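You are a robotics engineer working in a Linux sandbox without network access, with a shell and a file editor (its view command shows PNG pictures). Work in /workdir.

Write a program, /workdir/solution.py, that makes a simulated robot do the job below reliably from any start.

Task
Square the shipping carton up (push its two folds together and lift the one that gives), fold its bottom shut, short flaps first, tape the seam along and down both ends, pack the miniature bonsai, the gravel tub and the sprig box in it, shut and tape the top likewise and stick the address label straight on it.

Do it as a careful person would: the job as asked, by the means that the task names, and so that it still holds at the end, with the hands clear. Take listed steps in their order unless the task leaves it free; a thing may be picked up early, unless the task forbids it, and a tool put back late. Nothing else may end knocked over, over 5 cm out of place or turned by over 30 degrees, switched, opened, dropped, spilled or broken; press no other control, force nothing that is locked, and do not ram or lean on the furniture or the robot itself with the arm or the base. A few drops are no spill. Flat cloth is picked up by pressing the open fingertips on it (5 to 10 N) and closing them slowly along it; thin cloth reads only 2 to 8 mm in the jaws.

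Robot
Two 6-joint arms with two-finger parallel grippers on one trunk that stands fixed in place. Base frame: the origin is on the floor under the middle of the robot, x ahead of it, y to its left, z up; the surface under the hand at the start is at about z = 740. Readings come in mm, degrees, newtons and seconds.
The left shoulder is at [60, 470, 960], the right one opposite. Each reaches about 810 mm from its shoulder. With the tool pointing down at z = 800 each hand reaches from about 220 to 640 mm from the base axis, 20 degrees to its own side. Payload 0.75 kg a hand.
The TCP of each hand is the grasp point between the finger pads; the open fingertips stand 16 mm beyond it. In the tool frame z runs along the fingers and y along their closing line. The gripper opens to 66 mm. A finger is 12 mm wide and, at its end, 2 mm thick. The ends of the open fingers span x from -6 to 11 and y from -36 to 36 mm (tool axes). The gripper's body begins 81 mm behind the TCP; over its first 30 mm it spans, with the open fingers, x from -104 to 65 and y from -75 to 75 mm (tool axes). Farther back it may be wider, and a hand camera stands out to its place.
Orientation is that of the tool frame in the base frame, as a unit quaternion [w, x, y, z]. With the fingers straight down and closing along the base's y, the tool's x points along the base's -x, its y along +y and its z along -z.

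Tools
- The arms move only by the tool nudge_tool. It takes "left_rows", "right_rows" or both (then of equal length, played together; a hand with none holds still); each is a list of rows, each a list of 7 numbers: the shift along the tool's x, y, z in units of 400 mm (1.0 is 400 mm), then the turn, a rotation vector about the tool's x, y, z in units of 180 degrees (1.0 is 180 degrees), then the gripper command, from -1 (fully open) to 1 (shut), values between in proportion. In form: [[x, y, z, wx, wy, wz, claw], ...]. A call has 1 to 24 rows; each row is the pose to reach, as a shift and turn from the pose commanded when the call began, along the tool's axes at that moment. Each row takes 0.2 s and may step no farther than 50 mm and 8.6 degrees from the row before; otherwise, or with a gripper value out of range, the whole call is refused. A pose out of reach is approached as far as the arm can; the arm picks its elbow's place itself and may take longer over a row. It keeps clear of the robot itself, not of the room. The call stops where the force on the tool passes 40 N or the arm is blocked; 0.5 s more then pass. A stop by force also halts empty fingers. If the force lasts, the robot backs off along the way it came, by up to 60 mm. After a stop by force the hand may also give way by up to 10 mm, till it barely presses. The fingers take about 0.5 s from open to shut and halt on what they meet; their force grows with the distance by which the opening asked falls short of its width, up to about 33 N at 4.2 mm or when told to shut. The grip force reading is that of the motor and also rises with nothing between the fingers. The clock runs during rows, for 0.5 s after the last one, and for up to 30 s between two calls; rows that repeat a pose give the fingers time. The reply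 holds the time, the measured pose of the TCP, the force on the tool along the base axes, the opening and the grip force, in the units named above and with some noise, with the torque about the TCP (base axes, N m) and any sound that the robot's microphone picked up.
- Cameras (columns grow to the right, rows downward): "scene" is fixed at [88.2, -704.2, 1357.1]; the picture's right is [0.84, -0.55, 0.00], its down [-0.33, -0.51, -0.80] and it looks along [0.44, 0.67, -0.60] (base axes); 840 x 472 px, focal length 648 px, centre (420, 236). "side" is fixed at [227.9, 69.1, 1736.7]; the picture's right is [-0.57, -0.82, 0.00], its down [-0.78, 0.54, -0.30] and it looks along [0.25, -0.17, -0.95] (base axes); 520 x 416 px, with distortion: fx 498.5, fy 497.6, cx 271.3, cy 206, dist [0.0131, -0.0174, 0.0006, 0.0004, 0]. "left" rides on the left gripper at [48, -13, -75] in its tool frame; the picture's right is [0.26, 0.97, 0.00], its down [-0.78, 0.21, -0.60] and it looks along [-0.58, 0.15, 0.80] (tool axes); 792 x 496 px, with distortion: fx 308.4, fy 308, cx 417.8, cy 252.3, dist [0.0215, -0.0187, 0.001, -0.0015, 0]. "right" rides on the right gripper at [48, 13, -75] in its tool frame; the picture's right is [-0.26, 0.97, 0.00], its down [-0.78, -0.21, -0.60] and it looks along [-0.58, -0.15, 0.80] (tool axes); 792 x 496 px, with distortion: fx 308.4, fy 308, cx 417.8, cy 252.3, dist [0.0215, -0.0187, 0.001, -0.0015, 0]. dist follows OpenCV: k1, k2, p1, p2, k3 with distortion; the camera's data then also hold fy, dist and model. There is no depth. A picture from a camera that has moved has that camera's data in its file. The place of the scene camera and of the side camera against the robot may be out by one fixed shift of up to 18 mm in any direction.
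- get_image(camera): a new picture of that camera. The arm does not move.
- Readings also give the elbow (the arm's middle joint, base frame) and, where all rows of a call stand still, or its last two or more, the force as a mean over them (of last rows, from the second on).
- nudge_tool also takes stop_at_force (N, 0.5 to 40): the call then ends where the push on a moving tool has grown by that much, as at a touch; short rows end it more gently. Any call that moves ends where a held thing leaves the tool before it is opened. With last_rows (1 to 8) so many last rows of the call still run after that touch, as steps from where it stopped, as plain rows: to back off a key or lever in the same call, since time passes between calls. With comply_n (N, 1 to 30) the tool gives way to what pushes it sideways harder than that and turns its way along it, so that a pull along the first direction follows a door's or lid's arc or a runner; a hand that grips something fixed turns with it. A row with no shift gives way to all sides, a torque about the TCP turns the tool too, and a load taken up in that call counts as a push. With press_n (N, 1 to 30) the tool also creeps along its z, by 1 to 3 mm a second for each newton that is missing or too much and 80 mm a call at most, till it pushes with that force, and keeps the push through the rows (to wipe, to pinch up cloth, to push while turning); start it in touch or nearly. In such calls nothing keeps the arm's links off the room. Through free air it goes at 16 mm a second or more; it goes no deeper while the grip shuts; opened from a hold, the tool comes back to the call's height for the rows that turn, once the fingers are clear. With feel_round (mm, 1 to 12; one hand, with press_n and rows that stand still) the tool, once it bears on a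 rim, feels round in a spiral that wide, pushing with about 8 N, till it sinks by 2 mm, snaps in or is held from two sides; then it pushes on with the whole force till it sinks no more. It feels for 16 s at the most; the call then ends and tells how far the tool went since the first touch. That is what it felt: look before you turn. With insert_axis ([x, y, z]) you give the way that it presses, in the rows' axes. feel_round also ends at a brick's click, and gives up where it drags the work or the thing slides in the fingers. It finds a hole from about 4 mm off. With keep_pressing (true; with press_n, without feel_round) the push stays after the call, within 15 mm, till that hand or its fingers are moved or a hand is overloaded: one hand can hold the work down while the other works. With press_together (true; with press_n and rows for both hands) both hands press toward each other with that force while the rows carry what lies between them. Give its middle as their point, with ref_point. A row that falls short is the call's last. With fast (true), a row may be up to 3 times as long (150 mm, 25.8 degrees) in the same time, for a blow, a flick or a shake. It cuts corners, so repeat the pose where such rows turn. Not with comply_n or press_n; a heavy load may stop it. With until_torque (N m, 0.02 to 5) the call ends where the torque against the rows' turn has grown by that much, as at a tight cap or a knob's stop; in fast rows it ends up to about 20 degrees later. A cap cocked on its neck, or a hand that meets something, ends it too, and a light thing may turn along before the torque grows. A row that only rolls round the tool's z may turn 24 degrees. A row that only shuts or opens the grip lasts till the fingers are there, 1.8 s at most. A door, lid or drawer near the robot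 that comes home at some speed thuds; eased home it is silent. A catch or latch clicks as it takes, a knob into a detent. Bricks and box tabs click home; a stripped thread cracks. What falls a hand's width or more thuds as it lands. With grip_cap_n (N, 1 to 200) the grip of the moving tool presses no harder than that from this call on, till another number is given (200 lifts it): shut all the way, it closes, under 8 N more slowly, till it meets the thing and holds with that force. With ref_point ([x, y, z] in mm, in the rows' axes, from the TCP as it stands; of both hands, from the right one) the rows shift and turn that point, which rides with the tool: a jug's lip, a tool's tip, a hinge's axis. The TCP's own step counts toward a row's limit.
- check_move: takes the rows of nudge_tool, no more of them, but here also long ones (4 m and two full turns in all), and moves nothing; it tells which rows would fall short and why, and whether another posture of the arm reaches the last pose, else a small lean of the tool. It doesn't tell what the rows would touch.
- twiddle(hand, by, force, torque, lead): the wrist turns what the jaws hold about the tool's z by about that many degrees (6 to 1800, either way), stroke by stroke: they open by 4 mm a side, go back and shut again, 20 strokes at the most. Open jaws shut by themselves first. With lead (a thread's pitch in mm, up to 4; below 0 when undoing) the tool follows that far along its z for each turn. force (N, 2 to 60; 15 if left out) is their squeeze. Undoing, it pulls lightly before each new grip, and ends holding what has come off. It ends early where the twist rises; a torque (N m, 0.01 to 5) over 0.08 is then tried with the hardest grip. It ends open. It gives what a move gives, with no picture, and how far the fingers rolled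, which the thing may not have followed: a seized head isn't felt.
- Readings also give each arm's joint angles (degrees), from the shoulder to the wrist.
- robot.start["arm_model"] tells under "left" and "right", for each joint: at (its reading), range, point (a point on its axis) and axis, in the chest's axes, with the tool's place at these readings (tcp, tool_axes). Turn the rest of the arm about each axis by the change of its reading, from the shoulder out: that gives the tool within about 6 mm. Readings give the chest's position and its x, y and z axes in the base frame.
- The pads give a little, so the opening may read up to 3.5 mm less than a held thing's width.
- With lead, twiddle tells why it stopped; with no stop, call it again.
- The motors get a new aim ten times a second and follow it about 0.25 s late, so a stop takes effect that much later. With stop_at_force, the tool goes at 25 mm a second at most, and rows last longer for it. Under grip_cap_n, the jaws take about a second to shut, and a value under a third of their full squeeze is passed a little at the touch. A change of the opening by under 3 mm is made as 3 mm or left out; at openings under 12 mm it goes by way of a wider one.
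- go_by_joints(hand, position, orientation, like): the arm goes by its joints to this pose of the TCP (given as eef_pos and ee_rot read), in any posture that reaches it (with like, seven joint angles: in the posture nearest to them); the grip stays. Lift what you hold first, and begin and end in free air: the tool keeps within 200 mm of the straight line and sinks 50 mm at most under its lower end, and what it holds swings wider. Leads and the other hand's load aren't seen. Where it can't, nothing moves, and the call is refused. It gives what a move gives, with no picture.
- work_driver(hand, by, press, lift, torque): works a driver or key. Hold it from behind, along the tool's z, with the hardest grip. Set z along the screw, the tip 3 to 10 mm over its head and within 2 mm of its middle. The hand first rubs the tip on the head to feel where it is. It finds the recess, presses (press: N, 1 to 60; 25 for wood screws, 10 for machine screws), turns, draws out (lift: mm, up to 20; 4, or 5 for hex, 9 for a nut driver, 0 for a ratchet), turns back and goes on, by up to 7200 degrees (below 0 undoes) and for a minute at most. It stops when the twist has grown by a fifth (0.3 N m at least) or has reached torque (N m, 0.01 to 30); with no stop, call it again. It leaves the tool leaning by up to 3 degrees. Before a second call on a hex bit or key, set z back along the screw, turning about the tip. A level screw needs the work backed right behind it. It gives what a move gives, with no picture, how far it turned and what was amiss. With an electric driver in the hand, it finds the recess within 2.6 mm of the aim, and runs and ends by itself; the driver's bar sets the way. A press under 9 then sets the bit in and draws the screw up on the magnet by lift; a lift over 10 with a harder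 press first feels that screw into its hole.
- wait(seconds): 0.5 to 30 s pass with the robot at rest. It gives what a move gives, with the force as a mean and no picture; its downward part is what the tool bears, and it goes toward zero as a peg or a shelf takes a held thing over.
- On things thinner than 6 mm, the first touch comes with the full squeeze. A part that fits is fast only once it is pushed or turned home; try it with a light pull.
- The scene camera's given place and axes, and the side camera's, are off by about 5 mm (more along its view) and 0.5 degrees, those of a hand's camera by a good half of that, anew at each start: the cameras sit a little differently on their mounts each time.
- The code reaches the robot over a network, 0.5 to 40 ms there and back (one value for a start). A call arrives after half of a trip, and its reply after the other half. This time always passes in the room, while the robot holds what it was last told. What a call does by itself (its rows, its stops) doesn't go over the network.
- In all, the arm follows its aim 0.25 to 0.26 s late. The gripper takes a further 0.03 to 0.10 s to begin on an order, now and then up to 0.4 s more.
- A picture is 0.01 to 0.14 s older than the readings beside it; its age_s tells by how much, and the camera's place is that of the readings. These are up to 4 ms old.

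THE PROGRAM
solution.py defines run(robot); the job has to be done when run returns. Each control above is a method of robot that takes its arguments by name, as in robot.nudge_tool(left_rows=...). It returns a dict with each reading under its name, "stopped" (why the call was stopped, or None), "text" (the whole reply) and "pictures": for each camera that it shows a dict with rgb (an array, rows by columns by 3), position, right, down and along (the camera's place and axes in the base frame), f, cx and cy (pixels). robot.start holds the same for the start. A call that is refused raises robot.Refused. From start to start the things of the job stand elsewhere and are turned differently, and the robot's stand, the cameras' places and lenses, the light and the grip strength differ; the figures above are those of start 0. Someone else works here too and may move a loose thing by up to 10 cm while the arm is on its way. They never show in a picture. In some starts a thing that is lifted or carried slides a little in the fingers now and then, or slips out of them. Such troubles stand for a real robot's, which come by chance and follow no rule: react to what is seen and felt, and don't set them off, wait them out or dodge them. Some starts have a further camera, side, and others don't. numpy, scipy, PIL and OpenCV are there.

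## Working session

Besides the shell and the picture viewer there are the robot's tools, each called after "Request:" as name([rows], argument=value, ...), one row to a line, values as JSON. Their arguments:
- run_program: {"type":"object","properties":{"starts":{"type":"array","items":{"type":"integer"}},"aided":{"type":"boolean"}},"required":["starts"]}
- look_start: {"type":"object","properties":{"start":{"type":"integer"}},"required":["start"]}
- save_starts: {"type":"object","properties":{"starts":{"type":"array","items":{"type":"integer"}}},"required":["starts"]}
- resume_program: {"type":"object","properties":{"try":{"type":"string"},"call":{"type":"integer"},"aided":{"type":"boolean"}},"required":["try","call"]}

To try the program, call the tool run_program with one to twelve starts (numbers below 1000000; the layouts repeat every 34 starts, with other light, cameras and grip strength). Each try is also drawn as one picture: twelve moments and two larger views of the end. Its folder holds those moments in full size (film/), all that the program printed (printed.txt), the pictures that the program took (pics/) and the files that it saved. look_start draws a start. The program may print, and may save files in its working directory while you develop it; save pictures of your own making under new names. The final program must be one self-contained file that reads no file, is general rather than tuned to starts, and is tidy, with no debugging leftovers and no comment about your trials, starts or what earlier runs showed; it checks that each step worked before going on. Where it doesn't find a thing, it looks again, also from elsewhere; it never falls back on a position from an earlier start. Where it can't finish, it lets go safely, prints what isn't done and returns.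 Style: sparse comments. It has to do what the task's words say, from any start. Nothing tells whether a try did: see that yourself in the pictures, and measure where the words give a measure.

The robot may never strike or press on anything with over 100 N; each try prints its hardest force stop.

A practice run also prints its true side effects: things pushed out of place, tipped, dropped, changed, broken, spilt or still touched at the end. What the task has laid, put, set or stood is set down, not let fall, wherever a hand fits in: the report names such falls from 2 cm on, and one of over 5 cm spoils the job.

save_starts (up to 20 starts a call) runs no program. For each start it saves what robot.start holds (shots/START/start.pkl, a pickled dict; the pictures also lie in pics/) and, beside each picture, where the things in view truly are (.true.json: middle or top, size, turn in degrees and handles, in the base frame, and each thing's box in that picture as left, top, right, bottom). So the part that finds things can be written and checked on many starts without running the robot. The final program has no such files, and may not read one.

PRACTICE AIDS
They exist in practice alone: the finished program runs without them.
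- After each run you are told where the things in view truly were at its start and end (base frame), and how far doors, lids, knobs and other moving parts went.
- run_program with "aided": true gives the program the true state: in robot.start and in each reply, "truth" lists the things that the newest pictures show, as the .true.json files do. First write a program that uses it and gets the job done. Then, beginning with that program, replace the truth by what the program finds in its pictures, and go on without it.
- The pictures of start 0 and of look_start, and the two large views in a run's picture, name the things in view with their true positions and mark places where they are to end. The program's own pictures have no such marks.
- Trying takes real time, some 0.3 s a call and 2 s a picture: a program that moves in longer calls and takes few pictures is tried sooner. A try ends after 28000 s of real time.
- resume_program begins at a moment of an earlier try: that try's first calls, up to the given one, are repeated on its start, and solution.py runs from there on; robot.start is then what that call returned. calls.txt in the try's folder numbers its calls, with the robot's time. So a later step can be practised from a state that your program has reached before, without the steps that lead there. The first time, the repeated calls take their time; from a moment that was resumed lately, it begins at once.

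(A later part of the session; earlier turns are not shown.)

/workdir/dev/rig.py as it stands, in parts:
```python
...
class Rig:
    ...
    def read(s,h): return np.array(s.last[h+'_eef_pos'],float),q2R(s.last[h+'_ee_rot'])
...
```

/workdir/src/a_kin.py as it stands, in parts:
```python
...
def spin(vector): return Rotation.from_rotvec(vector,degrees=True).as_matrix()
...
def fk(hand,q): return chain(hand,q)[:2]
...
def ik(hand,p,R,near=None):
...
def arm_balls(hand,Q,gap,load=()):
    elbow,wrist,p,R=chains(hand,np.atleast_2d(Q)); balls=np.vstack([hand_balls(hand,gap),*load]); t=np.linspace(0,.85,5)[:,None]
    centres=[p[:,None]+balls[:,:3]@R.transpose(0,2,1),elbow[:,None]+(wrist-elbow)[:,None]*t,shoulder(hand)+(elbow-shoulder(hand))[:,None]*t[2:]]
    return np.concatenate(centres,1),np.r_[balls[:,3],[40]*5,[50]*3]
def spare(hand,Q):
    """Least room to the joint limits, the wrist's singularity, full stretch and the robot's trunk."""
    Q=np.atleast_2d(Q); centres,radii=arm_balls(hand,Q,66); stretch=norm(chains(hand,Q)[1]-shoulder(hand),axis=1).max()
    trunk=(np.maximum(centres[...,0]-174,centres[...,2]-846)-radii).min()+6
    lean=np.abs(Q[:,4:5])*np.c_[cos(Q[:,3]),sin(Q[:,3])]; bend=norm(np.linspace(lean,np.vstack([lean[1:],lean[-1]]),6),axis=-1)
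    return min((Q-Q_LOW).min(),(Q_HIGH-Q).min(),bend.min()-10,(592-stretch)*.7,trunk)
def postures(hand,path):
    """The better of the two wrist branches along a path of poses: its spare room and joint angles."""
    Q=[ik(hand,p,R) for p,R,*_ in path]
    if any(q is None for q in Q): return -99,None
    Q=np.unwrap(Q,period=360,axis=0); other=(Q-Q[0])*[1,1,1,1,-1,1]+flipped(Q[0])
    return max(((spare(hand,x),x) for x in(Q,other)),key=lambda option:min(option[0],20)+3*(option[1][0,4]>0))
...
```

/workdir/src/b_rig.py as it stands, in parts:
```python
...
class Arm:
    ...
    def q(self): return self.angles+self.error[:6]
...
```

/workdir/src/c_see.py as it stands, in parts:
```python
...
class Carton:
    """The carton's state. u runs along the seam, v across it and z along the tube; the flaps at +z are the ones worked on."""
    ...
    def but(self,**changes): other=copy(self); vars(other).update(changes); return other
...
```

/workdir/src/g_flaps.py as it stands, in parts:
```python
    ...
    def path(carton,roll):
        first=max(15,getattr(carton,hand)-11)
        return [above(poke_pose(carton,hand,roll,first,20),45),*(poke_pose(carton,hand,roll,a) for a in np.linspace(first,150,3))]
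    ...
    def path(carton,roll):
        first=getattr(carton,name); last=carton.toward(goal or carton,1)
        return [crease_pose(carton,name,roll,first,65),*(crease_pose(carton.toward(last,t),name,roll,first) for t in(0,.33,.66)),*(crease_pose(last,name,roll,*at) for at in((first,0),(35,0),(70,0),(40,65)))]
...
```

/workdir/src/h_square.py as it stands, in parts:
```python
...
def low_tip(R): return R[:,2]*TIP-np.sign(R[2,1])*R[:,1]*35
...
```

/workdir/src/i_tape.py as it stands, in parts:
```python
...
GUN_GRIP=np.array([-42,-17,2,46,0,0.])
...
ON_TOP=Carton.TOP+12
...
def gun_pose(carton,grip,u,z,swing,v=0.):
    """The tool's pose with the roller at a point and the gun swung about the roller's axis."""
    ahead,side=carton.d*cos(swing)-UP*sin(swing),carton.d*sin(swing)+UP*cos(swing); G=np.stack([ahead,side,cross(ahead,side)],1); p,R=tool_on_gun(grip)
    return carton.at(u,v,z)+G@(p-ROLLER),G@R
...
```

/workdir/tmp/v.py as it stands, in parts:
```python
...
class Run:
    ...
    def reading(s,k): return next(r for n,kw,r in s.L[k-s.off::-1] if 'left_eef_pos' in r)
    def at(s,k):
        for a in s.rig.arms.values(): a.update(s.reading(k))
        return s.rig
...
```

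View /workdir/tmp/m.png

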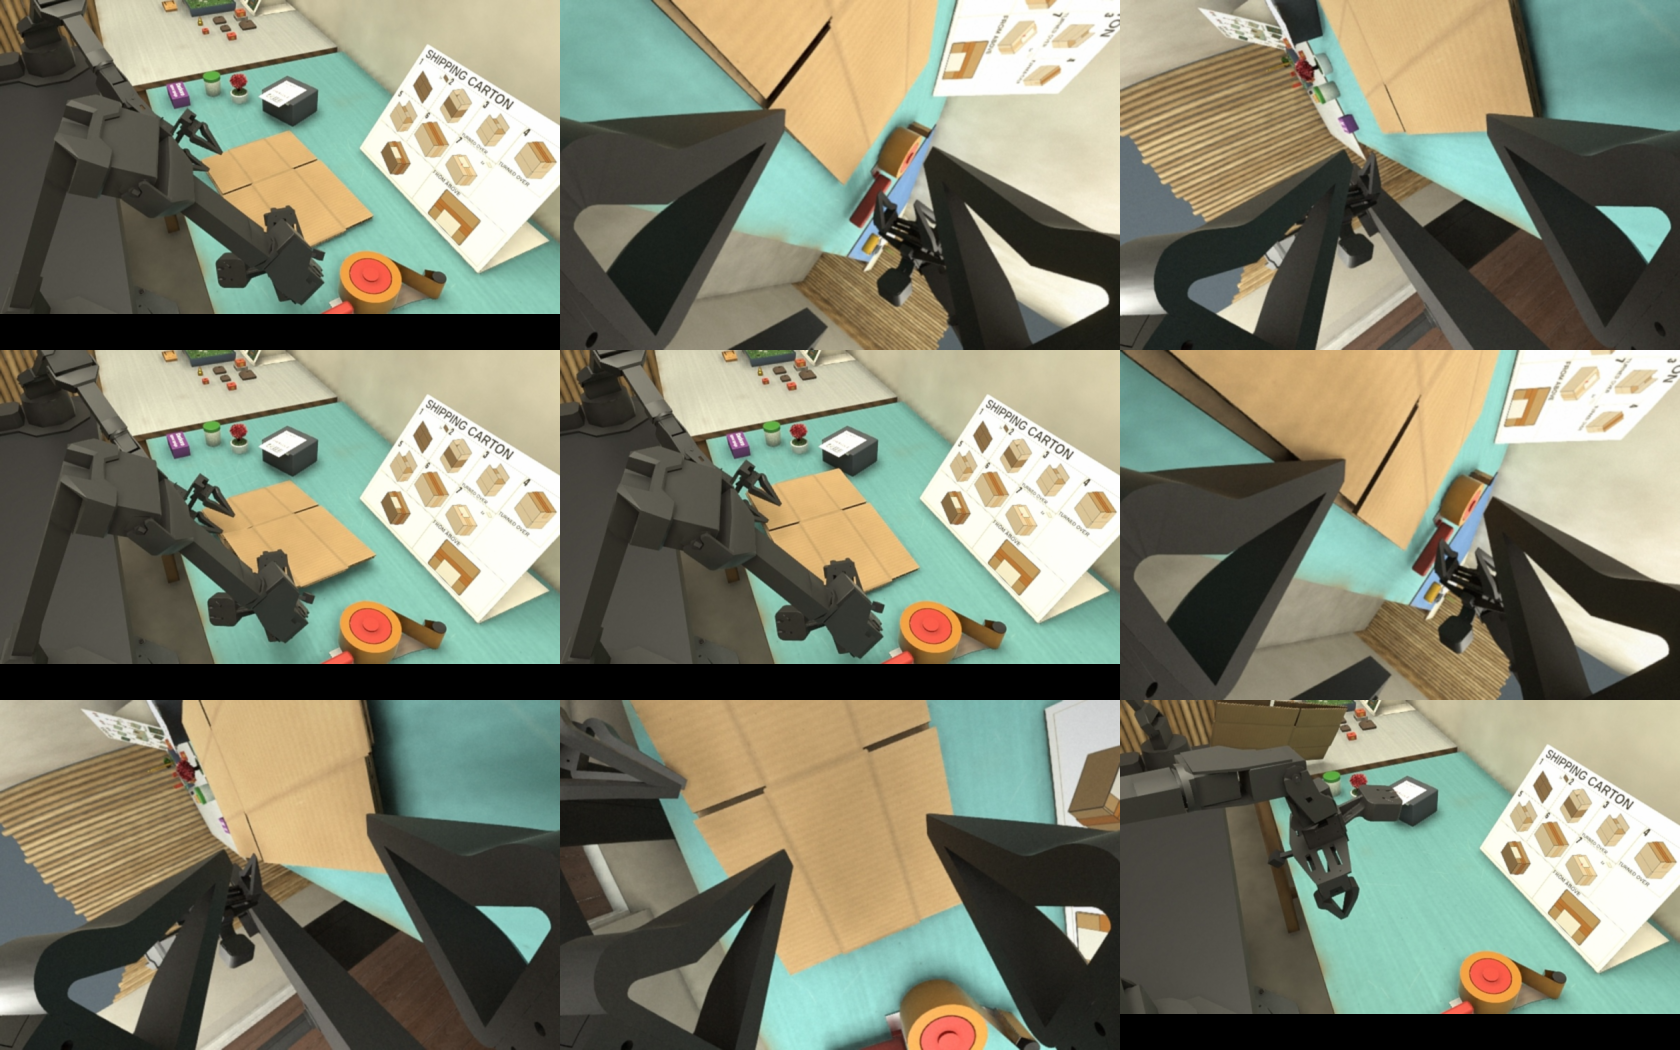

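```bash
cd /workdir && for r in runs/09[012]_start*; do echo -n "${r:5:3}${r:14}: "; grep -hE '^[0-9]+ (floor|in l:.{1,20}$|pin l|under|lifted)' $r/out.txt | sed -E 's/^[0-9]+ //; s/floor left=([^ ]*) right=([^ ]*) .*/F \1 \2/; s/lifted (l:[^ ]*) r:[^ ]* \|T [^ ]* /up \1 /' | tr '\n' ' '; echo; done; python3 - <<'E'
import sys; sys.path.insert(0,'tmp')
from v import *
R=Run('092_start10')
for k in range(150,169):
    r=R.at(k); p,M=r['left'].pose; print(k,R.L[k][0],np.round(p+low_tip(M)-[0,0,740],1),R.L[k][2].get('left_force'),len(R.L[k][1].get('left_rows',[])))
E
```

```text
0901: F -0.3 -2.1 in l:0.1,-1.3,3.8 pin l:1.6,-1.4,6 under r:4.8,-7.1,3.4 up l:4.6,-1.6,7.9 y-92 t1 kb-2 fb-2 lw19 rb4 
0902: 
0903: F -1.6 -2.8 in l:-0.1,-0.3,2.1 pin l:1.3,-0.7,5.6 under r:0.1,-0.5,3 up l:4.4,-1.6,8.2 y-94 t1 kb-2 fb-1 lw19 rb3 
0904: F 2.8 -1.8 in l:-1.8,-0.1,2 pin l:-0.5,-1.4,5.2 under r:3.5,-6.1,3 up l:1.4,-1.4,6.1 y-86 t1 kb-1 lw20 rb3 
0905: F -0.5 -1.7 in l:-4.7,-2.5,0.1 pin l:-1.4,-4.2,5.3 under r:2.3,-3.5,2.7 up l:2.4,-5.4,8.4 y-98 t2 fb-2 lw19 rb2 
0907: F -0.8 -2.1 in l:-2.5,-0.3,2.4 pin l:-1.9,-1.7,5.7 under r:6,-9.3,3 up l:1.1,-1.6,6.8 y-89 t1 lw20 rb2 
0911: F -0.1 -1.6 in l:-1.7,0.5,-0.2 pin l:-2.3,-1.4,5.3 under r:3.3,-7.4,2.7 up l:0.4,-2.1,7.8 y-91 t2 kb-2 fb-2 lw19 rb3 F -0.2 -1.6 in l:-1.2,-0.3,2.5 pin l:0.1,-1.5,5.8 under r:1.5,-5.3,2.6 up l:2,-1.7,6.8 y-98 t1 kb-3 fb-2 lw20 rb4 
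0912: F -0.1 -2.5 in l:-1.5,-1.9,2 pin l:-1,-3.2,5.5 under r:3.9,-1.9,3.3 up l:2.4,-3.7,7.4 y-90 t1 fb-2 lw20 rb2 
0913: F -2.1 -1.5 in l:-2.2,-0.5,4.2 pin l:-0.4,-0.3,5.7 under r:1.9,-5.3,3.2 up l:1.3,-1.1,6.6 y-93 t1 kb-2 fb-2 lw19 rb3 
0914: F 2.7 -2.2 in l:-1.9,-0.6,-1.5 pin l:-1.8,-2.4,5.2 under r:3.9,-3.7,3 up l:0.2,-3.2,6.3 y-84 t1 fb-1 lw20 rb2 
0917: F -0.4 -1.3 in l:-1.1,-2.1,5.1 pin l:-0.1,-2.6,5.7 under r:0.5,-6.7,2.4 up l:3.9,-2.5,7.5 y-88 t1 kb-2 fb-1 lw19 rb3 
0918: 
0920: F -0.7 -1.3 in l:0.1,0.2,1.8 pin l:0.5,-1.8,5.5 under r:3.3,-6.1,3 up l:2.4,-3.2,7.2 y-85 t1 kb-2 fb-2 lw19 rb3 
09210: F -1 -3.2 in l:-1.1,-1.4,5 pin l:1.4,-3.2,12.6 under r:3.4,-7.3,2.5 up l:5.2,-5.3,23 y-83 t6 kb-7 fb-8 lb8 lw2 rb7 
09211: F 0.3 -1.4 in l:-1.1,-2.1,2.1 pin l:1.3,-3.8,5.5 under r:7.5,-7.9,2.5 up l:3,-5.4,7.3 y-109 t1 fb-2 lw19 rb2 
0922: F -0.4 -2.4 in l:-1.9,-1.8,2.3 pin l:-2,-3.8,5.2 under r:3,-3.2,3 up l:1.9,-4,7.3 y-90 t1 fb-2 lw19 rb2 
0926: F -0.4 -3.7 in l:-0.8,-0.7,1.6 pin l:-1.5,-1.5,5.6 under r:2.3,-3.3,3 up l:0.5,-2.9,8.2 y-88 t2 kb-2 fb-2 lw19 rb3 
0927: F -0.7 -1.7 in l:-0.8,-0.4,2.1 pin l:-0.2,-2.5,5.5 under r:-0.2,-1.9,3 up l:2.3,-3.1,6.9 y-89 t1 kb-2 fb-2 lw19 rb3 
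0928: F -0.5 -2.4 in l:-0.3,-0.1,-0.4 pin l:1.3,-2.3,5.4 under r:1.5,-4,3.1 up l:3.8,-2.8,7.1 y-93 t1 kb-2 fb-1 lw19 rb3 
0929: F -0.7 -1.3 in l:-0.1,-1.6,0.9 pin l:0.1,-2.6,5.7 under r:1.1,-4.1,2.7 up l:2.8,-3.8,8.4 y-89 t2 kb-2 fb-2 lw19 rb3 
150 nudge_tool [ 371.6 -115.2   13.5] [-1.9, 4.4, 3.0] 2
151 nudge_tool [ 369.8 -114.4   11. ] [2.0, -5.6, -3.2] 1
152 nudge_tool [ 369.5 -113.8   10.6] [0.6, -1.8, -3.0] 1
153 nudge_tool [ 368.7 -114.1   10.3] [1.2, -3.9, -3.1] 1
154 nudge_tool [ 368.4 -115.9   13.1] [0.8, -4.3, -3.1] 1
155 nudge_tool [ 370.5 -116.9   -1. ] [-2.3, 5.4, 4.5] 4
156 nudge_tool [ 368.9 -114.2    4.9] [1.9, -4.4, -4.7] 3
157 nudge_tool [ 386.9 -114.2   10. ] [-1.9, 5.3, 1.9] 5
158 nudge_tool [ 391.  -116.3    9.5] [-2.1, 3.2, 5.1] 3
159 nudge_tool [ 391.3 -116.3    9.5] [-1.8, 2.9, 4.9] 0
160 nudge_tool [ 391.5 -116.4    9.7] [-1.6, 3.1, 5.8] 0
161 nudge_tool [ 395.4 -118.9   20. ] [-4.5, 8.0, 13.9] 0
162 get_image [ 395.4 -118.9   20. ] None 0
163 wait [ 396.4 -119.3   20.9] [-3.6, 6.2, 11.7] 0
164 nudge_tool [ 396.1 -117.4   14.6] [-0.3, 2.0, 5.2] 0
165 nudge_tool [ 392.7 -113.1   15. ] [2.6, -4.0, -0.8] 2
166 nudge_tool [ 375.3 -108.3   14.7] [3.2, -4.8, -1.8] 3
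167 nudge_tool [ 365.4 -113.4   14.4] [1.7, -3.9, -3.1] 0
168 nudge_tool [ 367.4 -112.7   58.5] [2.1, -6.1, -3.7] 2
```

```bash
cd /workdir && ./out 092_start2 '' 150 | sed -n '/== 5/,/Trouble/p' | grep -E 'station|rol|track|gun|Trouble' | tail -32; ./out 092_start7 '' 150 | sed -n '/== 6/,/Trouble/p' | grep -E 'station|rol|track|gun|Trouble'; ./out 092_start7 station 150 | tail -1
```

```text
219 track 3 <386,16,-85.1 s89.9 0,0,0,0> 97 0.9 |T 380,15 y-85 t90 lw90
235 track 3 <389,16,-84.9 s89.9 29,29,0,0> 96 1.1 |T 382,15 y-85 t90 ft2 lb28 lw90 rb27
240 track 3 <389,17,-84.8 s89.6 29,29,0,0> 96 0.5 |T 382,15 y-85 t90 ft2 lb28 lw90 rb27
255 track 3 <388,18,-84.9 s89.4 87,94,0,0> 92 0.4 |T 382,16.5 y-85 t90 fb-2 ft2 lb85 lw89 rb92
264 track 3 <388,19,-84.9 s89.2 87,94,0,0> 84 0.5 |T 382,16.5 y-85 t90 fb-2 ft2 lb85 lw89 rb91
281 track 3 <389,18,-85.0 s88.3 87,94,0,40> 96 0.5 |T 384,17 y-85 t90 kb40 fb-1 ft1 lb85 lw88 rb88
286 track 3 <388,18,-85.0 s88.6 87,85,0,40> 92 0.6 |T 384,16.5 y-85 t90 kb40 kt1 fb-1 ft1 lb85 lw88 rb88
286 station <375,-165,-50.0 s90.0 87,85,0,40> 0.8 4.6,10,7.6,10,10
290 track 3 <389,18,-84.7 s89.2 87,85,0,40> 96 1.1 |T 384,16.5 y-85 t90 kb40 kt1 fb-1 ft1 lb85 lw88 rb88
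309 track 3 <377,-161,-49.6 s88.7 87,85,40,40> 99 0.5 |T 372,-162 y-49 t90 kb40 kt1 fb40 lb88 lw88 rb88
319 track 3 <377,-160,-49.5 s88.6 87,85,40,40> 98 0.7 |T 372,-162 y-49 t90 kb40 kt1 fb40 lb88 lw88 rb88
339 track 3 <365,-165,-53.5 s87.6 90,90,90,90> 98 0.7 |T 360,-167 y-54 t90 kb90 kt2 fb90 ft2 lb90 lw87 rb90
343 gun 469,-506,10 50,0 |T 464,-506,769 y10 t0
354 142,12,141,0,0 rol 152,32,88 grip -43,-15.7,0.2,34,0,-0.1 77 trim 0,0,0 rips 0 
360 142,12,141,0,0 rol 141,-0.3,11.3 grip -43,-15.5,-0.1,34,0,-0.1 63 trim 0,0,0 rips 0 
366 126,12,141,-8,0 rol 126,-6.4,4 grip -46,-13.9,-0.6,35,0,-6.6 48 trim 0,1.5,1.1 rips 1 
374 126,44,131,-8,0 rol 124,0.4,47 grip -47,-13.6,-1.6,34,-0.1,-6.5 50 trim 0,6.1,2.7 rips 3 
386 99,78,124,0,0 rol 107,-2.3,72 grip -46,-14.7,-0.7,35,-0.1,-4.2 62 trim -0.7,-1,2.3 rips 3 
389 99,69,124,0,-2 rol 99,1.3,66 grip -47,-14.9,-0.3,35,-0.1,-2.7 67 trim -1.6,-0.9,0 rips 3 
391 99,69,124,0,-4 rol 98,2.8,66 grip -47,-15.5,0,34,0,-0.7 72 trim -1.6,-0.8,0 rips 3 
393 99,69,124,0,-6 rol 97,1,66 grip -47,-16.1,0.1,34,0,0.8 81 trim -0.7,-1.1,0 rips 4 
397 88,69,121,0,-8 rol 89,-0.2,66 grip -47,-16.5,0.3,34,0,2.2 78 trim -1.5,-0.8,0 rips 4 
426 -10,69,91,0,-8 rol -24,-0.5,66 grip -47,-17,0.2,34,0,2.9 87 trim 1.7,5.9,0 rips 11 
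440 -70,69,67,0,-8 rol -68,-1.6,66 grip -45,-16.6,-1.2,33,0.1,-0.8 92 trim -2.4,2.7,0 rips 13 
446 -91,69,58,0,-8 rol -88,-0.5,66 grip -45,-15.9,-1.2,34,-0.1,-3 91 trim -3,1.4,0 rips 14 
Trouble in the step "tape the bottom": the right hand cannot reach [ 208.   53. 1079.]
319 track 3 <377,-161,-48.3 s88.4 87,85,41,41> 90 0.7 |T 373,-168 y-49 t90 kb39 kt1 fb41 lb88 lw88 rb88
342 track 3 <377,-161,-49.3 s88.4 90,90,90,90> 96 0.6 |T 372,-168 y-50 t90 kb90 kt3 fb90 lb90 lw89 rb90
347 gun 471,-451,10.3 50,6 |T 464,-456,769 y10 t0
361 142,12,141,0,0 rol 152,-3.9,89 grip -41,-15.9,1.7,46,0.1,0 88 trim 0,0,0 rips 0 
364 142,12,141,0,0 rol 143,1.3,11.5 grip -42,-15.8,1.7,46,0,0 65 trim 0,0,0 rips 0 
370 126,12,141,-8,0 rol 124,-2.2,12.6 grip -42,-14.7,1.2,46,-0.1,-3.9 66 trim 0,0.1,2.2 rips 1 
378 126,44,131,-8,0 rol 124,4,39 grip -43,-13.5,-0.4,44,-0.1,-7.2 56 trim 0,2.5,-0.1 rips 3 
390 99,78,124,0,0 rol 102,-0.4,74 grip -43,-14.5,-0.5,44,-0.1,-3.8 73 trim -0.1,-0.5,3 rips 3 
393 99,69,124,0,-2 rol 99,0.4,67 grip -44,-14.8,0.9,45,-0.1,-2.4 78 trim -0.1,-0.6,0 rips 3 
395 99,69,124,0,-4 rol 97,2.1,68 grip -44,-15.4,1.1,45,0,-0.3 74 trim 0.2,-1,0 rips 4 
399 88,69,121,0,-8 rol 86,-0.3,68 grip -43,-16.9,2.4,45,-0.1,3.3 79 trim -0.1,-1.6,0 rips 5 
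428 -10,69,91,0,-8 rol -25,0.5,67 grip -43,-18.1,2.4,45,-0.1,4.5 95 trim 2.5,3.9,0 rips 11 
442 -70,69,67,0,-8 rol -64,0.3,66 grip -41,-17.1,1.4,44,0,-0.8 77 trim -3.6,2,0 rips 13 
448 -91,69,58,0,-8 rol -88,2,65 grip -41,-16.5,-0.3,43,0.1,-3.2 84 trim -4,1.1,0 rips 14 
466 -134,44,33,0,0 rol -131,2.9,46 grip -42,-17.8,0.7,42,0,-0.4 69 trim 3.2,4.6,7.2 rips 15 
469 -126,44,33,2,0 rol -126,-1.8,44 grip -42,-18.1,0.9,42,0,0.2 66 trim 0,5.3,8 rips 15 
471 -126,44,33,4,0 rol -124,-1.3,45 grip -43,-18.5,1.3,42,0,0.9 71 trim 0,6.3,8 rips 15 
473 -126,44,33,6,0 rol -116,-1.7,47 grip -43,-18.3,1.1,42,0,1.1 72 trim 0,6.8,7.6 rips 15 
484 -134,38,33,0,0 rol -144,-0.2,30 grip -43,-18.4,0.9,42,0.1,1.1 75 trim 4.3,4.1,7.4 rips 15 
487 -126,38,33,2,0 rol -122,-1.9,42 grip -43,-18.6,1.4,42,0.1,1.2 70 trim 0,5.3,7.6 rips 15 
489 -126,38,33,4,0 rol -116,-1,43 grip -43,-18.6,1.2,42,0.1,1.1 70 trim 0,5.5,7.2 rips 15 
Trouble in the step "tape the bottom": the tape did not take
283 station <375,-165,-50.0 s90.0 87,85,0,41> 0.7 4.6,10,7.6,10,10
```

```bash
cd /workdir/tmp && cat > t4.py <<'E'
from v import *
import re
for run in sys.argv[1:]:
    R=Run(run)
    for i,l in enumerate(R.out):
        m=re.match(r'(\d+) (-134|-126),(44|38|32|12),(\d+),(\d+),0 rol ([^ ]*) .*rips (\d+)',l)
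        if not m: continue
        k=int(m[1]); 
        if m[2]=='-134' and m[3]=='44': print(); print(run[2:3]+run[9:],k,end=': ')
        r=R.reading(k); F=np.array(r['left_force']); Fr=np.array(r['right_force']); print('%s[%s r%s L%.0f]'%(m[5],m[6].split(',')[0],m[7],F[2]),end=' ')
E
python3 t4.py 091_start1 091_start2 091_start3 091_start4 091_start7 092_start7 092_start0 092_start6 092_start9 092_start8 092_start11 090_start5; python3 v.py 092_start7 3 520 448 466 469 473 484 489; grep -hE '^[0-9]+ hold' ../runs/092_start2/out.txt | cut -c1-50 | tr '\n' ';'
```

```text
11 546: 0[-126 r15 L16] 2[-119 r15 L16] 4[-119 r15 L16] 6[-117 r15 L15] 8[-117 r16 L16] 8[-121 r17 L16] 8[-122 r18 L15] 7[-124 r18 L15] 
11 1090: 0[-124 r15 L12] 2[-119 r15 L11] 4[-119 r15 L11] 6[-117 r16 L12] 8[-117 r17 L11] 8[-118 r18 L12] 7[-125 r18 L12] 
12 473: 0[-132 r15 L14] 2[-125 r15 L13] 4[-124 r15 L13] 6[-122 r15 L12] 8[-118 r16 L12] 8[-116 r16 L13] 8[-116 r18 L13] 7[-120 r18 L12] 
13 575: 0[-130 r15 L12] 2[-119 r15 L10] 4[-118 r15 L11] 6[-117 r15 L11] 8[-115 r15 L11] 0[-154 r15 L11] 2[-119 r15 L12] 4[-115 r15 L11] 
13 765: 0[-132 r14 L15] 2[-124 r14 L15] 4[-123 r14 L15] 6[-121 r15 L16] 8[-120 r16 L16] 8[-119 r17 L16] 7[-120 r17 L16] 
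13 1347: 0[-129 r15 L17] 2[-119 r15 L16] 4[-118 r16 L15] 8[-119 r17 L16] 8[-122 r18 L16] 7[-128 r18 L16] 
14 533: 0[-131 r15 L20] 2[-123 r15 L20] 4[-121 r15 L20] 6[-121 r15 L20] 8[-118 r15 L20] 8[-117 r17 L20] 8[-116 r18 L20] 7[-120 r18 L20] 
14 992: 0[-131 r15 L22] 2[-123 r15 L22] 4[-121 r15 L22] 6[-121 r15 L22] 8[-117 r16 L23] 8[-117 r17 L23] 8[-117 r18 L24] 7[-120 r18 L22] 
17 457: 0[-129 r15 L13] 2[-126 r15 L13] 4[-124 r15 L13] 6[-121 r15 L13] 8[-118 r16 L12] 8[-114 r17 L13] 8[-115 r18 L13] 7[-116 r18 L13] 
27 466: 0[-131 r15 L14] 2[-126 r15 L13] 4[-124 r15 L12] 6[-116 r15 L12] 0[-144 r15 L13] 2[-122 r15 L13] 4[-116 r15 L13] 
20 502: 0[-128 r15 L16] 2[-119 r15 L16] 4[-119 r15 L16] 6[-118 r16 L17] 8[-122 r17 L16] 8[-123 r18 L16] 7[-125 r18 L15] 
20 962: 0[-133 r15 L16] 2[-120 r15 L15] 4[-120 r15 L15] 6[-120 r16 L15] 8[-120 r17 L15] 8[-122 r18 L15] 7[-128 r18 L15] 
26 540: 0[-137 r15 L14] 2[-125 r15 L13] 4[-125 r15 L14] 6[-124 r15 L14] 8[-119 r16 L14] 8[-118 r17 L14] 8[-118 r18 L15] 7[-122 r18 L14] 
26 1034: 0[-130 r15 L16] 2[-125 r16 L16] 8[-122 r17 L17] 8[-121 r18 L18] 7[-124 r18 L17] 
29 499: 0[-136 r15 L17] 2[-124 r15 L17] 4[-124 r15 L16] 6[-124 r15 L16] 8[-122 r16 L16] 8[-121 r17 L16] 8[-121 r18 L17] 7[-125 r18 L16] 
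29 970: 0[-136 r15 L15] 2[-123 r15 L15] 4[-122 r15 L16] 6[-122 r15 L15] 8[-120 r16 L15] 8[-120 r17 L15] 8[-120 r18 L17] 7[-122 r18 L16] 
28 495: 0[-131 r15 L13] 2[-126 r15 L14] 4[-125 r15 L13] 6[-122 r15 L13] 8[-118 r16 L12] 8[-114 r17 L12] 8[-113 r18 L13] 7[-117 r18 L12] 
211 518: 0[-133 r15 L17] 2[-124 r15 L17] 4[-123 r15 L17] 6[-124 r16 L17] 8[-124 r17 L16] 8[-123 r18 L17] 7[-127 r18 L17] 
05 508: 0[-134 r14 L15] 2[-132 r15 L15] 8[-127 r16 L16] 8[-126 r16 L14] 7[-123 r17 L14] 
05 1010: 0[-128 r14 L16] 2[-127 r14 L14] 4[-127 r15 L14] 8[-126 r16 L15] 8[-126 r17 L14] 7[-127 r17 L14] 323 hold 54 0.3 l:0.8,0.9,1.5;325 hold 51 1.3 l:2.4,0.4,4.4;327 hold 47 2.1 l:3.7,1.6,3.5;329 hold 42 2.7 l:4.4,2.1,2.7;331 hold 38 4.8 l:2.7,-0.1,9;332 hold 23 4.1 l:1.2,1.5,-2.8;333 hold 11.7 4.3 l:-0.2,0.7,0.8;334 hold 3.4 5.3 l:-0.2,0.5,4.3;
```

View /workdir/tmp/m.png

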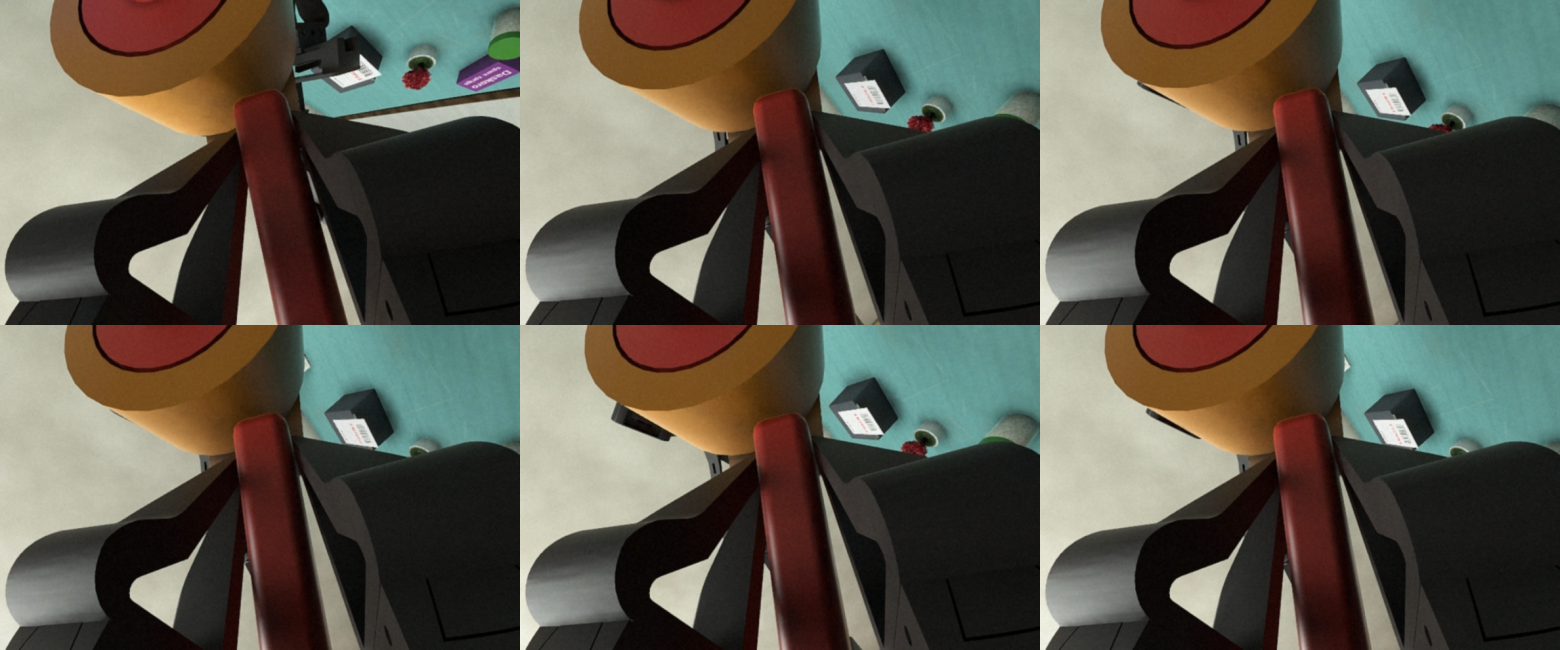

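```bash
cd /workdir/tmp && cat > t5.py <<'E'
from v import *
R=Run('092_start2'); rig=R.at(446); print(rig['right'].error[:6], rig['right'].q)
keys=((150,92,130),(142,12,141),(103,ON_TOP,124),(-10,ON_TOP,90),(-104,ON_TOP,54),(-134,ON_TOP+5,33),(-134,44,33),(-126,10,32),(-126,12,56))
for C in (Carton(375,-165,-50),Carton(365,-165,-53.5),Carton(395,-165,-50),Carton(375,-165,-44),Carton(375,-145,-50),Carton(375,-185,-50)):
  for below in (False,True):
    for pitch in (34,46):
        g=GUN_GRIP.copy(); g[3]=pitch; room,Q=postures('right',[gun_pose(C.but(closed_below=below),g,*k) for k in keys]); print(C.x,C.y,C.head,below,pitch,'%.0f'%room,Q.min(0).round(),Q.max(0).round(),[round(spare('right',q)) for q in Q])
E
python3 t5.py; for r in ../runs/09[012]_start*; do echo -n "${r:8:3}${r:17}: "; grep -E '^[0-9]+ 142,12,141,0,0 rol 1[45]' $r/out.txt | awk 'NR%2==0{split($6,a,","); printf "%s ",a[4]}'; done
```

```text
[-0.4 -0.3 -0.1  0.8 -0.8  4.3] [ 80.8  17.5  66.  -43.3  89.3  33.2]
375 -165 -50 False 34 5 [-11.  -7.  42. -64.  61. -43.] [ 94.  43.  91.  57. 106.  40.] [28, 33, 44, 51, 37, 5, 12, 22, 43]
375 -165 -50 False 46 33 [-13. -13.  63. -68.  44. -52.] [ 95.  35. 103.  66.  92.  49.] [46, 38, 56, 34, 50, 33, 36, 35, 55]
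375 -165 -50 True 34 20 [-11.  -6.  55. -61.  47. -52.] [ 94.  47. 105.  57.  99.  50.] [41, 27, 52, 37, 46, 20, 25, 23, 47]
375 -165 -50 True 46 20 [-13. -11.  72. -69.  30. -62.] [ 95.  41. 116.  68.  87.  61.] [47, 31, 53, 20, 56, 34, 32, 29, 51]
365 -165 -53.5 False 34 -9 [-13.  -8.  20. -67.  61. -47.] [ 93.  55.  93.  58. 113.  41.] [36, 39, 48, 51, 31, -9, -2, 8, 39]
365 -165 -53.5 False 46 19 [-15. -14.  54. -67.  45. -55.] [ 95.  40. 104.  67.  96.  50.] [49, 44, 57, 35, 46, 19, 25, 30, 51]
365 -165 -53.5 True 34 6 [-13.  -8.  43. -61.  47. -56.] [ 93.  52. 107.  59. 104.  50.] [45, 32, 57, 37, 42, 6, 10, 17, 43]
365 -165 -53.5 True 46 20 [-15. -13.  63. -67.  30. -66.] [ 95.  45. 117.  70.  91.  61.] [52, 36, 48, 20, 53, 29, 27, 25, 48]
395 -165 -50 False 34 6 [-11.  -4.  42. -64.  62. -40.] [ 92.  43.  88.  57. 104.  38.] [15, 28, 43, 52, 39, 6, 13, 22, 45]
395 -165 -50 False 46 34 [-12. -10.  64. -69.  44. -49.] [ 93.  35. 100.  66.  90.  47.] [43, 35, 56, 34, 52, 34, 37, 35, 55]
395 -165 -50 True 34 21 [-11.  -3.  55. -61.  47. -49.] [ 92.  47. 102.  57.  97.  48.] [36, 23, 48, 37, 48, 21, 25, 23, 46]
395 -165 -50 True 46 20 [-12.  -8.  72. -70.  30. -58.] [ 93.  42. 113.  68.  85.  59.] [43, 28, 53, 20, 56, 34, 32, 29, 51]
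375 -165 -44 False 34 5 [ -8.  -6.  42. -62.  62. -39.] [ 97.  46.  91.  57. 101.  39.] [5, 17, 39, 52, 42, 27, 29, 32, 49]
375 -165 -44 False 46 31 [-10. -12.  63. -70.  44. -48.] [ 98.  39. 102.  65.  87.  48.] [32, 31, 51, 34, 55, 39, 41, 42, 56]
375 -165 -44 True 34 19 [ -8.  -6.  58. -62.  47. -47.] [ 97.  51. 105.  56.  93.  49.] [25, 19, 45, 37, 51, 33, 33, 30, 52]
375 -165 -44 True 46 20 [-10. -10.  73. -71.  30. -57.] [ 98.  45. 115.  66.  82.  61.] [40, 25, 50, 20, 53, 41, 38, 35, 49]
375 -145 -50 False 34 -8 [ -9.  -4.  21. -66.  62. -43.] [ 94.  54.  89.  58. 110.  38.] [29, 33, 46, 52, 29, -8, -1, 8, 41]
375 -145 -50 False 46 20 [-10. -10.  54. -68.  44. -52.] [ 95.  39. 100.  67.  93.  47.] [48, 39, 57, 34, 49, 20, 26, 31, 52]
375 -145 -50 True 34 7 [ -9.  -4.  43. -62.  47. -51.] [ 94.  52. 102.  58. 102.  48.] [42, 27, 52, 37, 45, 7, 11, 17, 43]
375 -145 -50 True 46 20 [-10.  -9.  64. -69.  30. -61.] [ 95.  45. 113.  70.  88.  59.] [47, 32, 50, 20, 52, 30, 28, 25, 47]
375 -185 -50 False 34 18 [-13.  -9.  53. -62.  61. -44.] [ 94.  38.  94.  56. 104.  41.] [26, 32, 42, 51, 39, 18, 25, 28, 45]
375 -185 -50 False 46 34 [-15. -15.  71. -68.  44. -52.] [ 95.  32. 105.  65.  91.  50.] [43, 38, 54, 34, 51, 35, 37, 39, 56]
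375 -185 -50 True 34 26 [-13.  -9.  64. -60.  47. -52.] [ 94.  44. 108.  57.  97.  51.] [39, 26, 51, 37, 48, 29, 29, 27, 50]
375 -185 -50 True 46 20 [-15. -13.  79. -69.  30. -62.] [ 95.  39. 118.  67.  86.  62.] [46, 31, 55, 20, 57, 38, 35, 33, 53]
0901: 33 73 0902: 0903: 0904: 0905: 44 45 0907: 46 0911: 49 50 0912: 33 0913: 47 43 47 0914: 39 35 0917: 45 0918: 0920: 51 50 09210: 09211: 49 0922: 34 0926: 32 33 0927: 46 0928: 34 0929: 35 35 
```

```bash
cd /workdir/tmp && cat > t6.py <<'E'
from v import *
R=Run('092_start6')
for k,(n,kw,r) in enumerate(R.L[:70]):
    if 'out of reach' in r.get('text',''):
        print(k,[l for l in r['text'].split('\n') if 'reach' in l]); 
        for j in (k-1,k):
            rig=R.at(j); a=rig['right']; c,rad=arm_balls('right',a.angles,66); print(a.angles,a.read[0],R.reading(j)['right_elbow'],spare('right',a.angles),rig['left'].read[0]); i=(np.maximum(c[0,:,0]-174,c[0,:,2]-846)-rad).argmin(); print(c[0,i],rad[i],i)
        a=R.at(k-1)['right']; p0,R0=a.read; q=a.angles
        for row in kw['right_rows']:
            row=np.array(row); q=ik('right',p0+R0@row[:3]*400,R0@spin(row[3:6]*180),q); print(q.round(),fk('right',q)[0].round(),round(spare('right',q)))
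E
python3 t6.py | tail -32
```

```text
47 ["right hand out of reach, approached as far as the arm can: row 18 (row 18: the arm would meet the robot's body; short by 3.0 mm and 7.0 degrees)"]
[119.   -3.4 139.5 -34.7  89.5 -11.5] [  94.9 -298.6  931.9] [40.1, -433.1, 1262.9] 15.513241572020547 [ 329.4  420.3 1030.1]
[ -33.  -231.5  926.9] 35.0 23
[ 39.4  -1.3 138.1   2.   88.7   7.3] [ 145.4 -391.   902.8] [100.9, -436.1, 1261.1] 16.87470999849944 [ 329.2  420.4 1030.1]
[ 120.1 -367.6  892.1] 6.0 5
[114.  -4. 139. -33.  89. -10.] [ 104. -300.  930.] 16
[109.  -3. 139. -31.  89.  -9.] [ 112. -309.  926.] 16
[105.  -3. 138. -29.  89.  -7.] [ 119. -317.  923.] 17
[100.  -3. 138. -27.  89.  -6.] [ 125. -325.  920.] 17
[ 95.  -3. 138. -25.  89.  -5.] [ 130. -333.  918.] 17
[ 91.  -2. 138. -22.  89.  -4.] [ 135. -341.  916.] 17
[ 86.  -2. 138. -20.  89.  -3.] [ 138. -349.  913.] 17
[ 81.  -2. 138. -18.  89.  -2.] [ 140. -356.  912.] 17
[ 76.  -2. 138. -16.  89.  -1.] [ 142. -362.  910.] 17
[ 72.  -2. 138. -14.  89.   0.] [ 143. -368.  908.] 17
[ 67.  -1. 138. -11.  89.   1.] [ 144. -373.  907.] 17
[ 62.  -1. 137.  -9.  89.   2.] [ 145. -377.  905.] 18
[ 58.  -1. 137.  -7.  89.   4.] [ 145. -381.  904.] 18
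[ 53.  -1. 137.  -5.  89.   5.] [ 146. -383.  904.] 18
[ 48.  -1. 137.  -3.  89.   6.] [ 147. -385.  903.] 18
[ 44.  -1. 137.  -0.  89.   7.] [ 149. -387.  903.] 18
[ 39.  -1. 137.   2.  89.   8.] [ 151. -388.  902.] 18
[ 34.  -0. 137.   4.  89.   9.] [ 153. -389.  902.] 18
```

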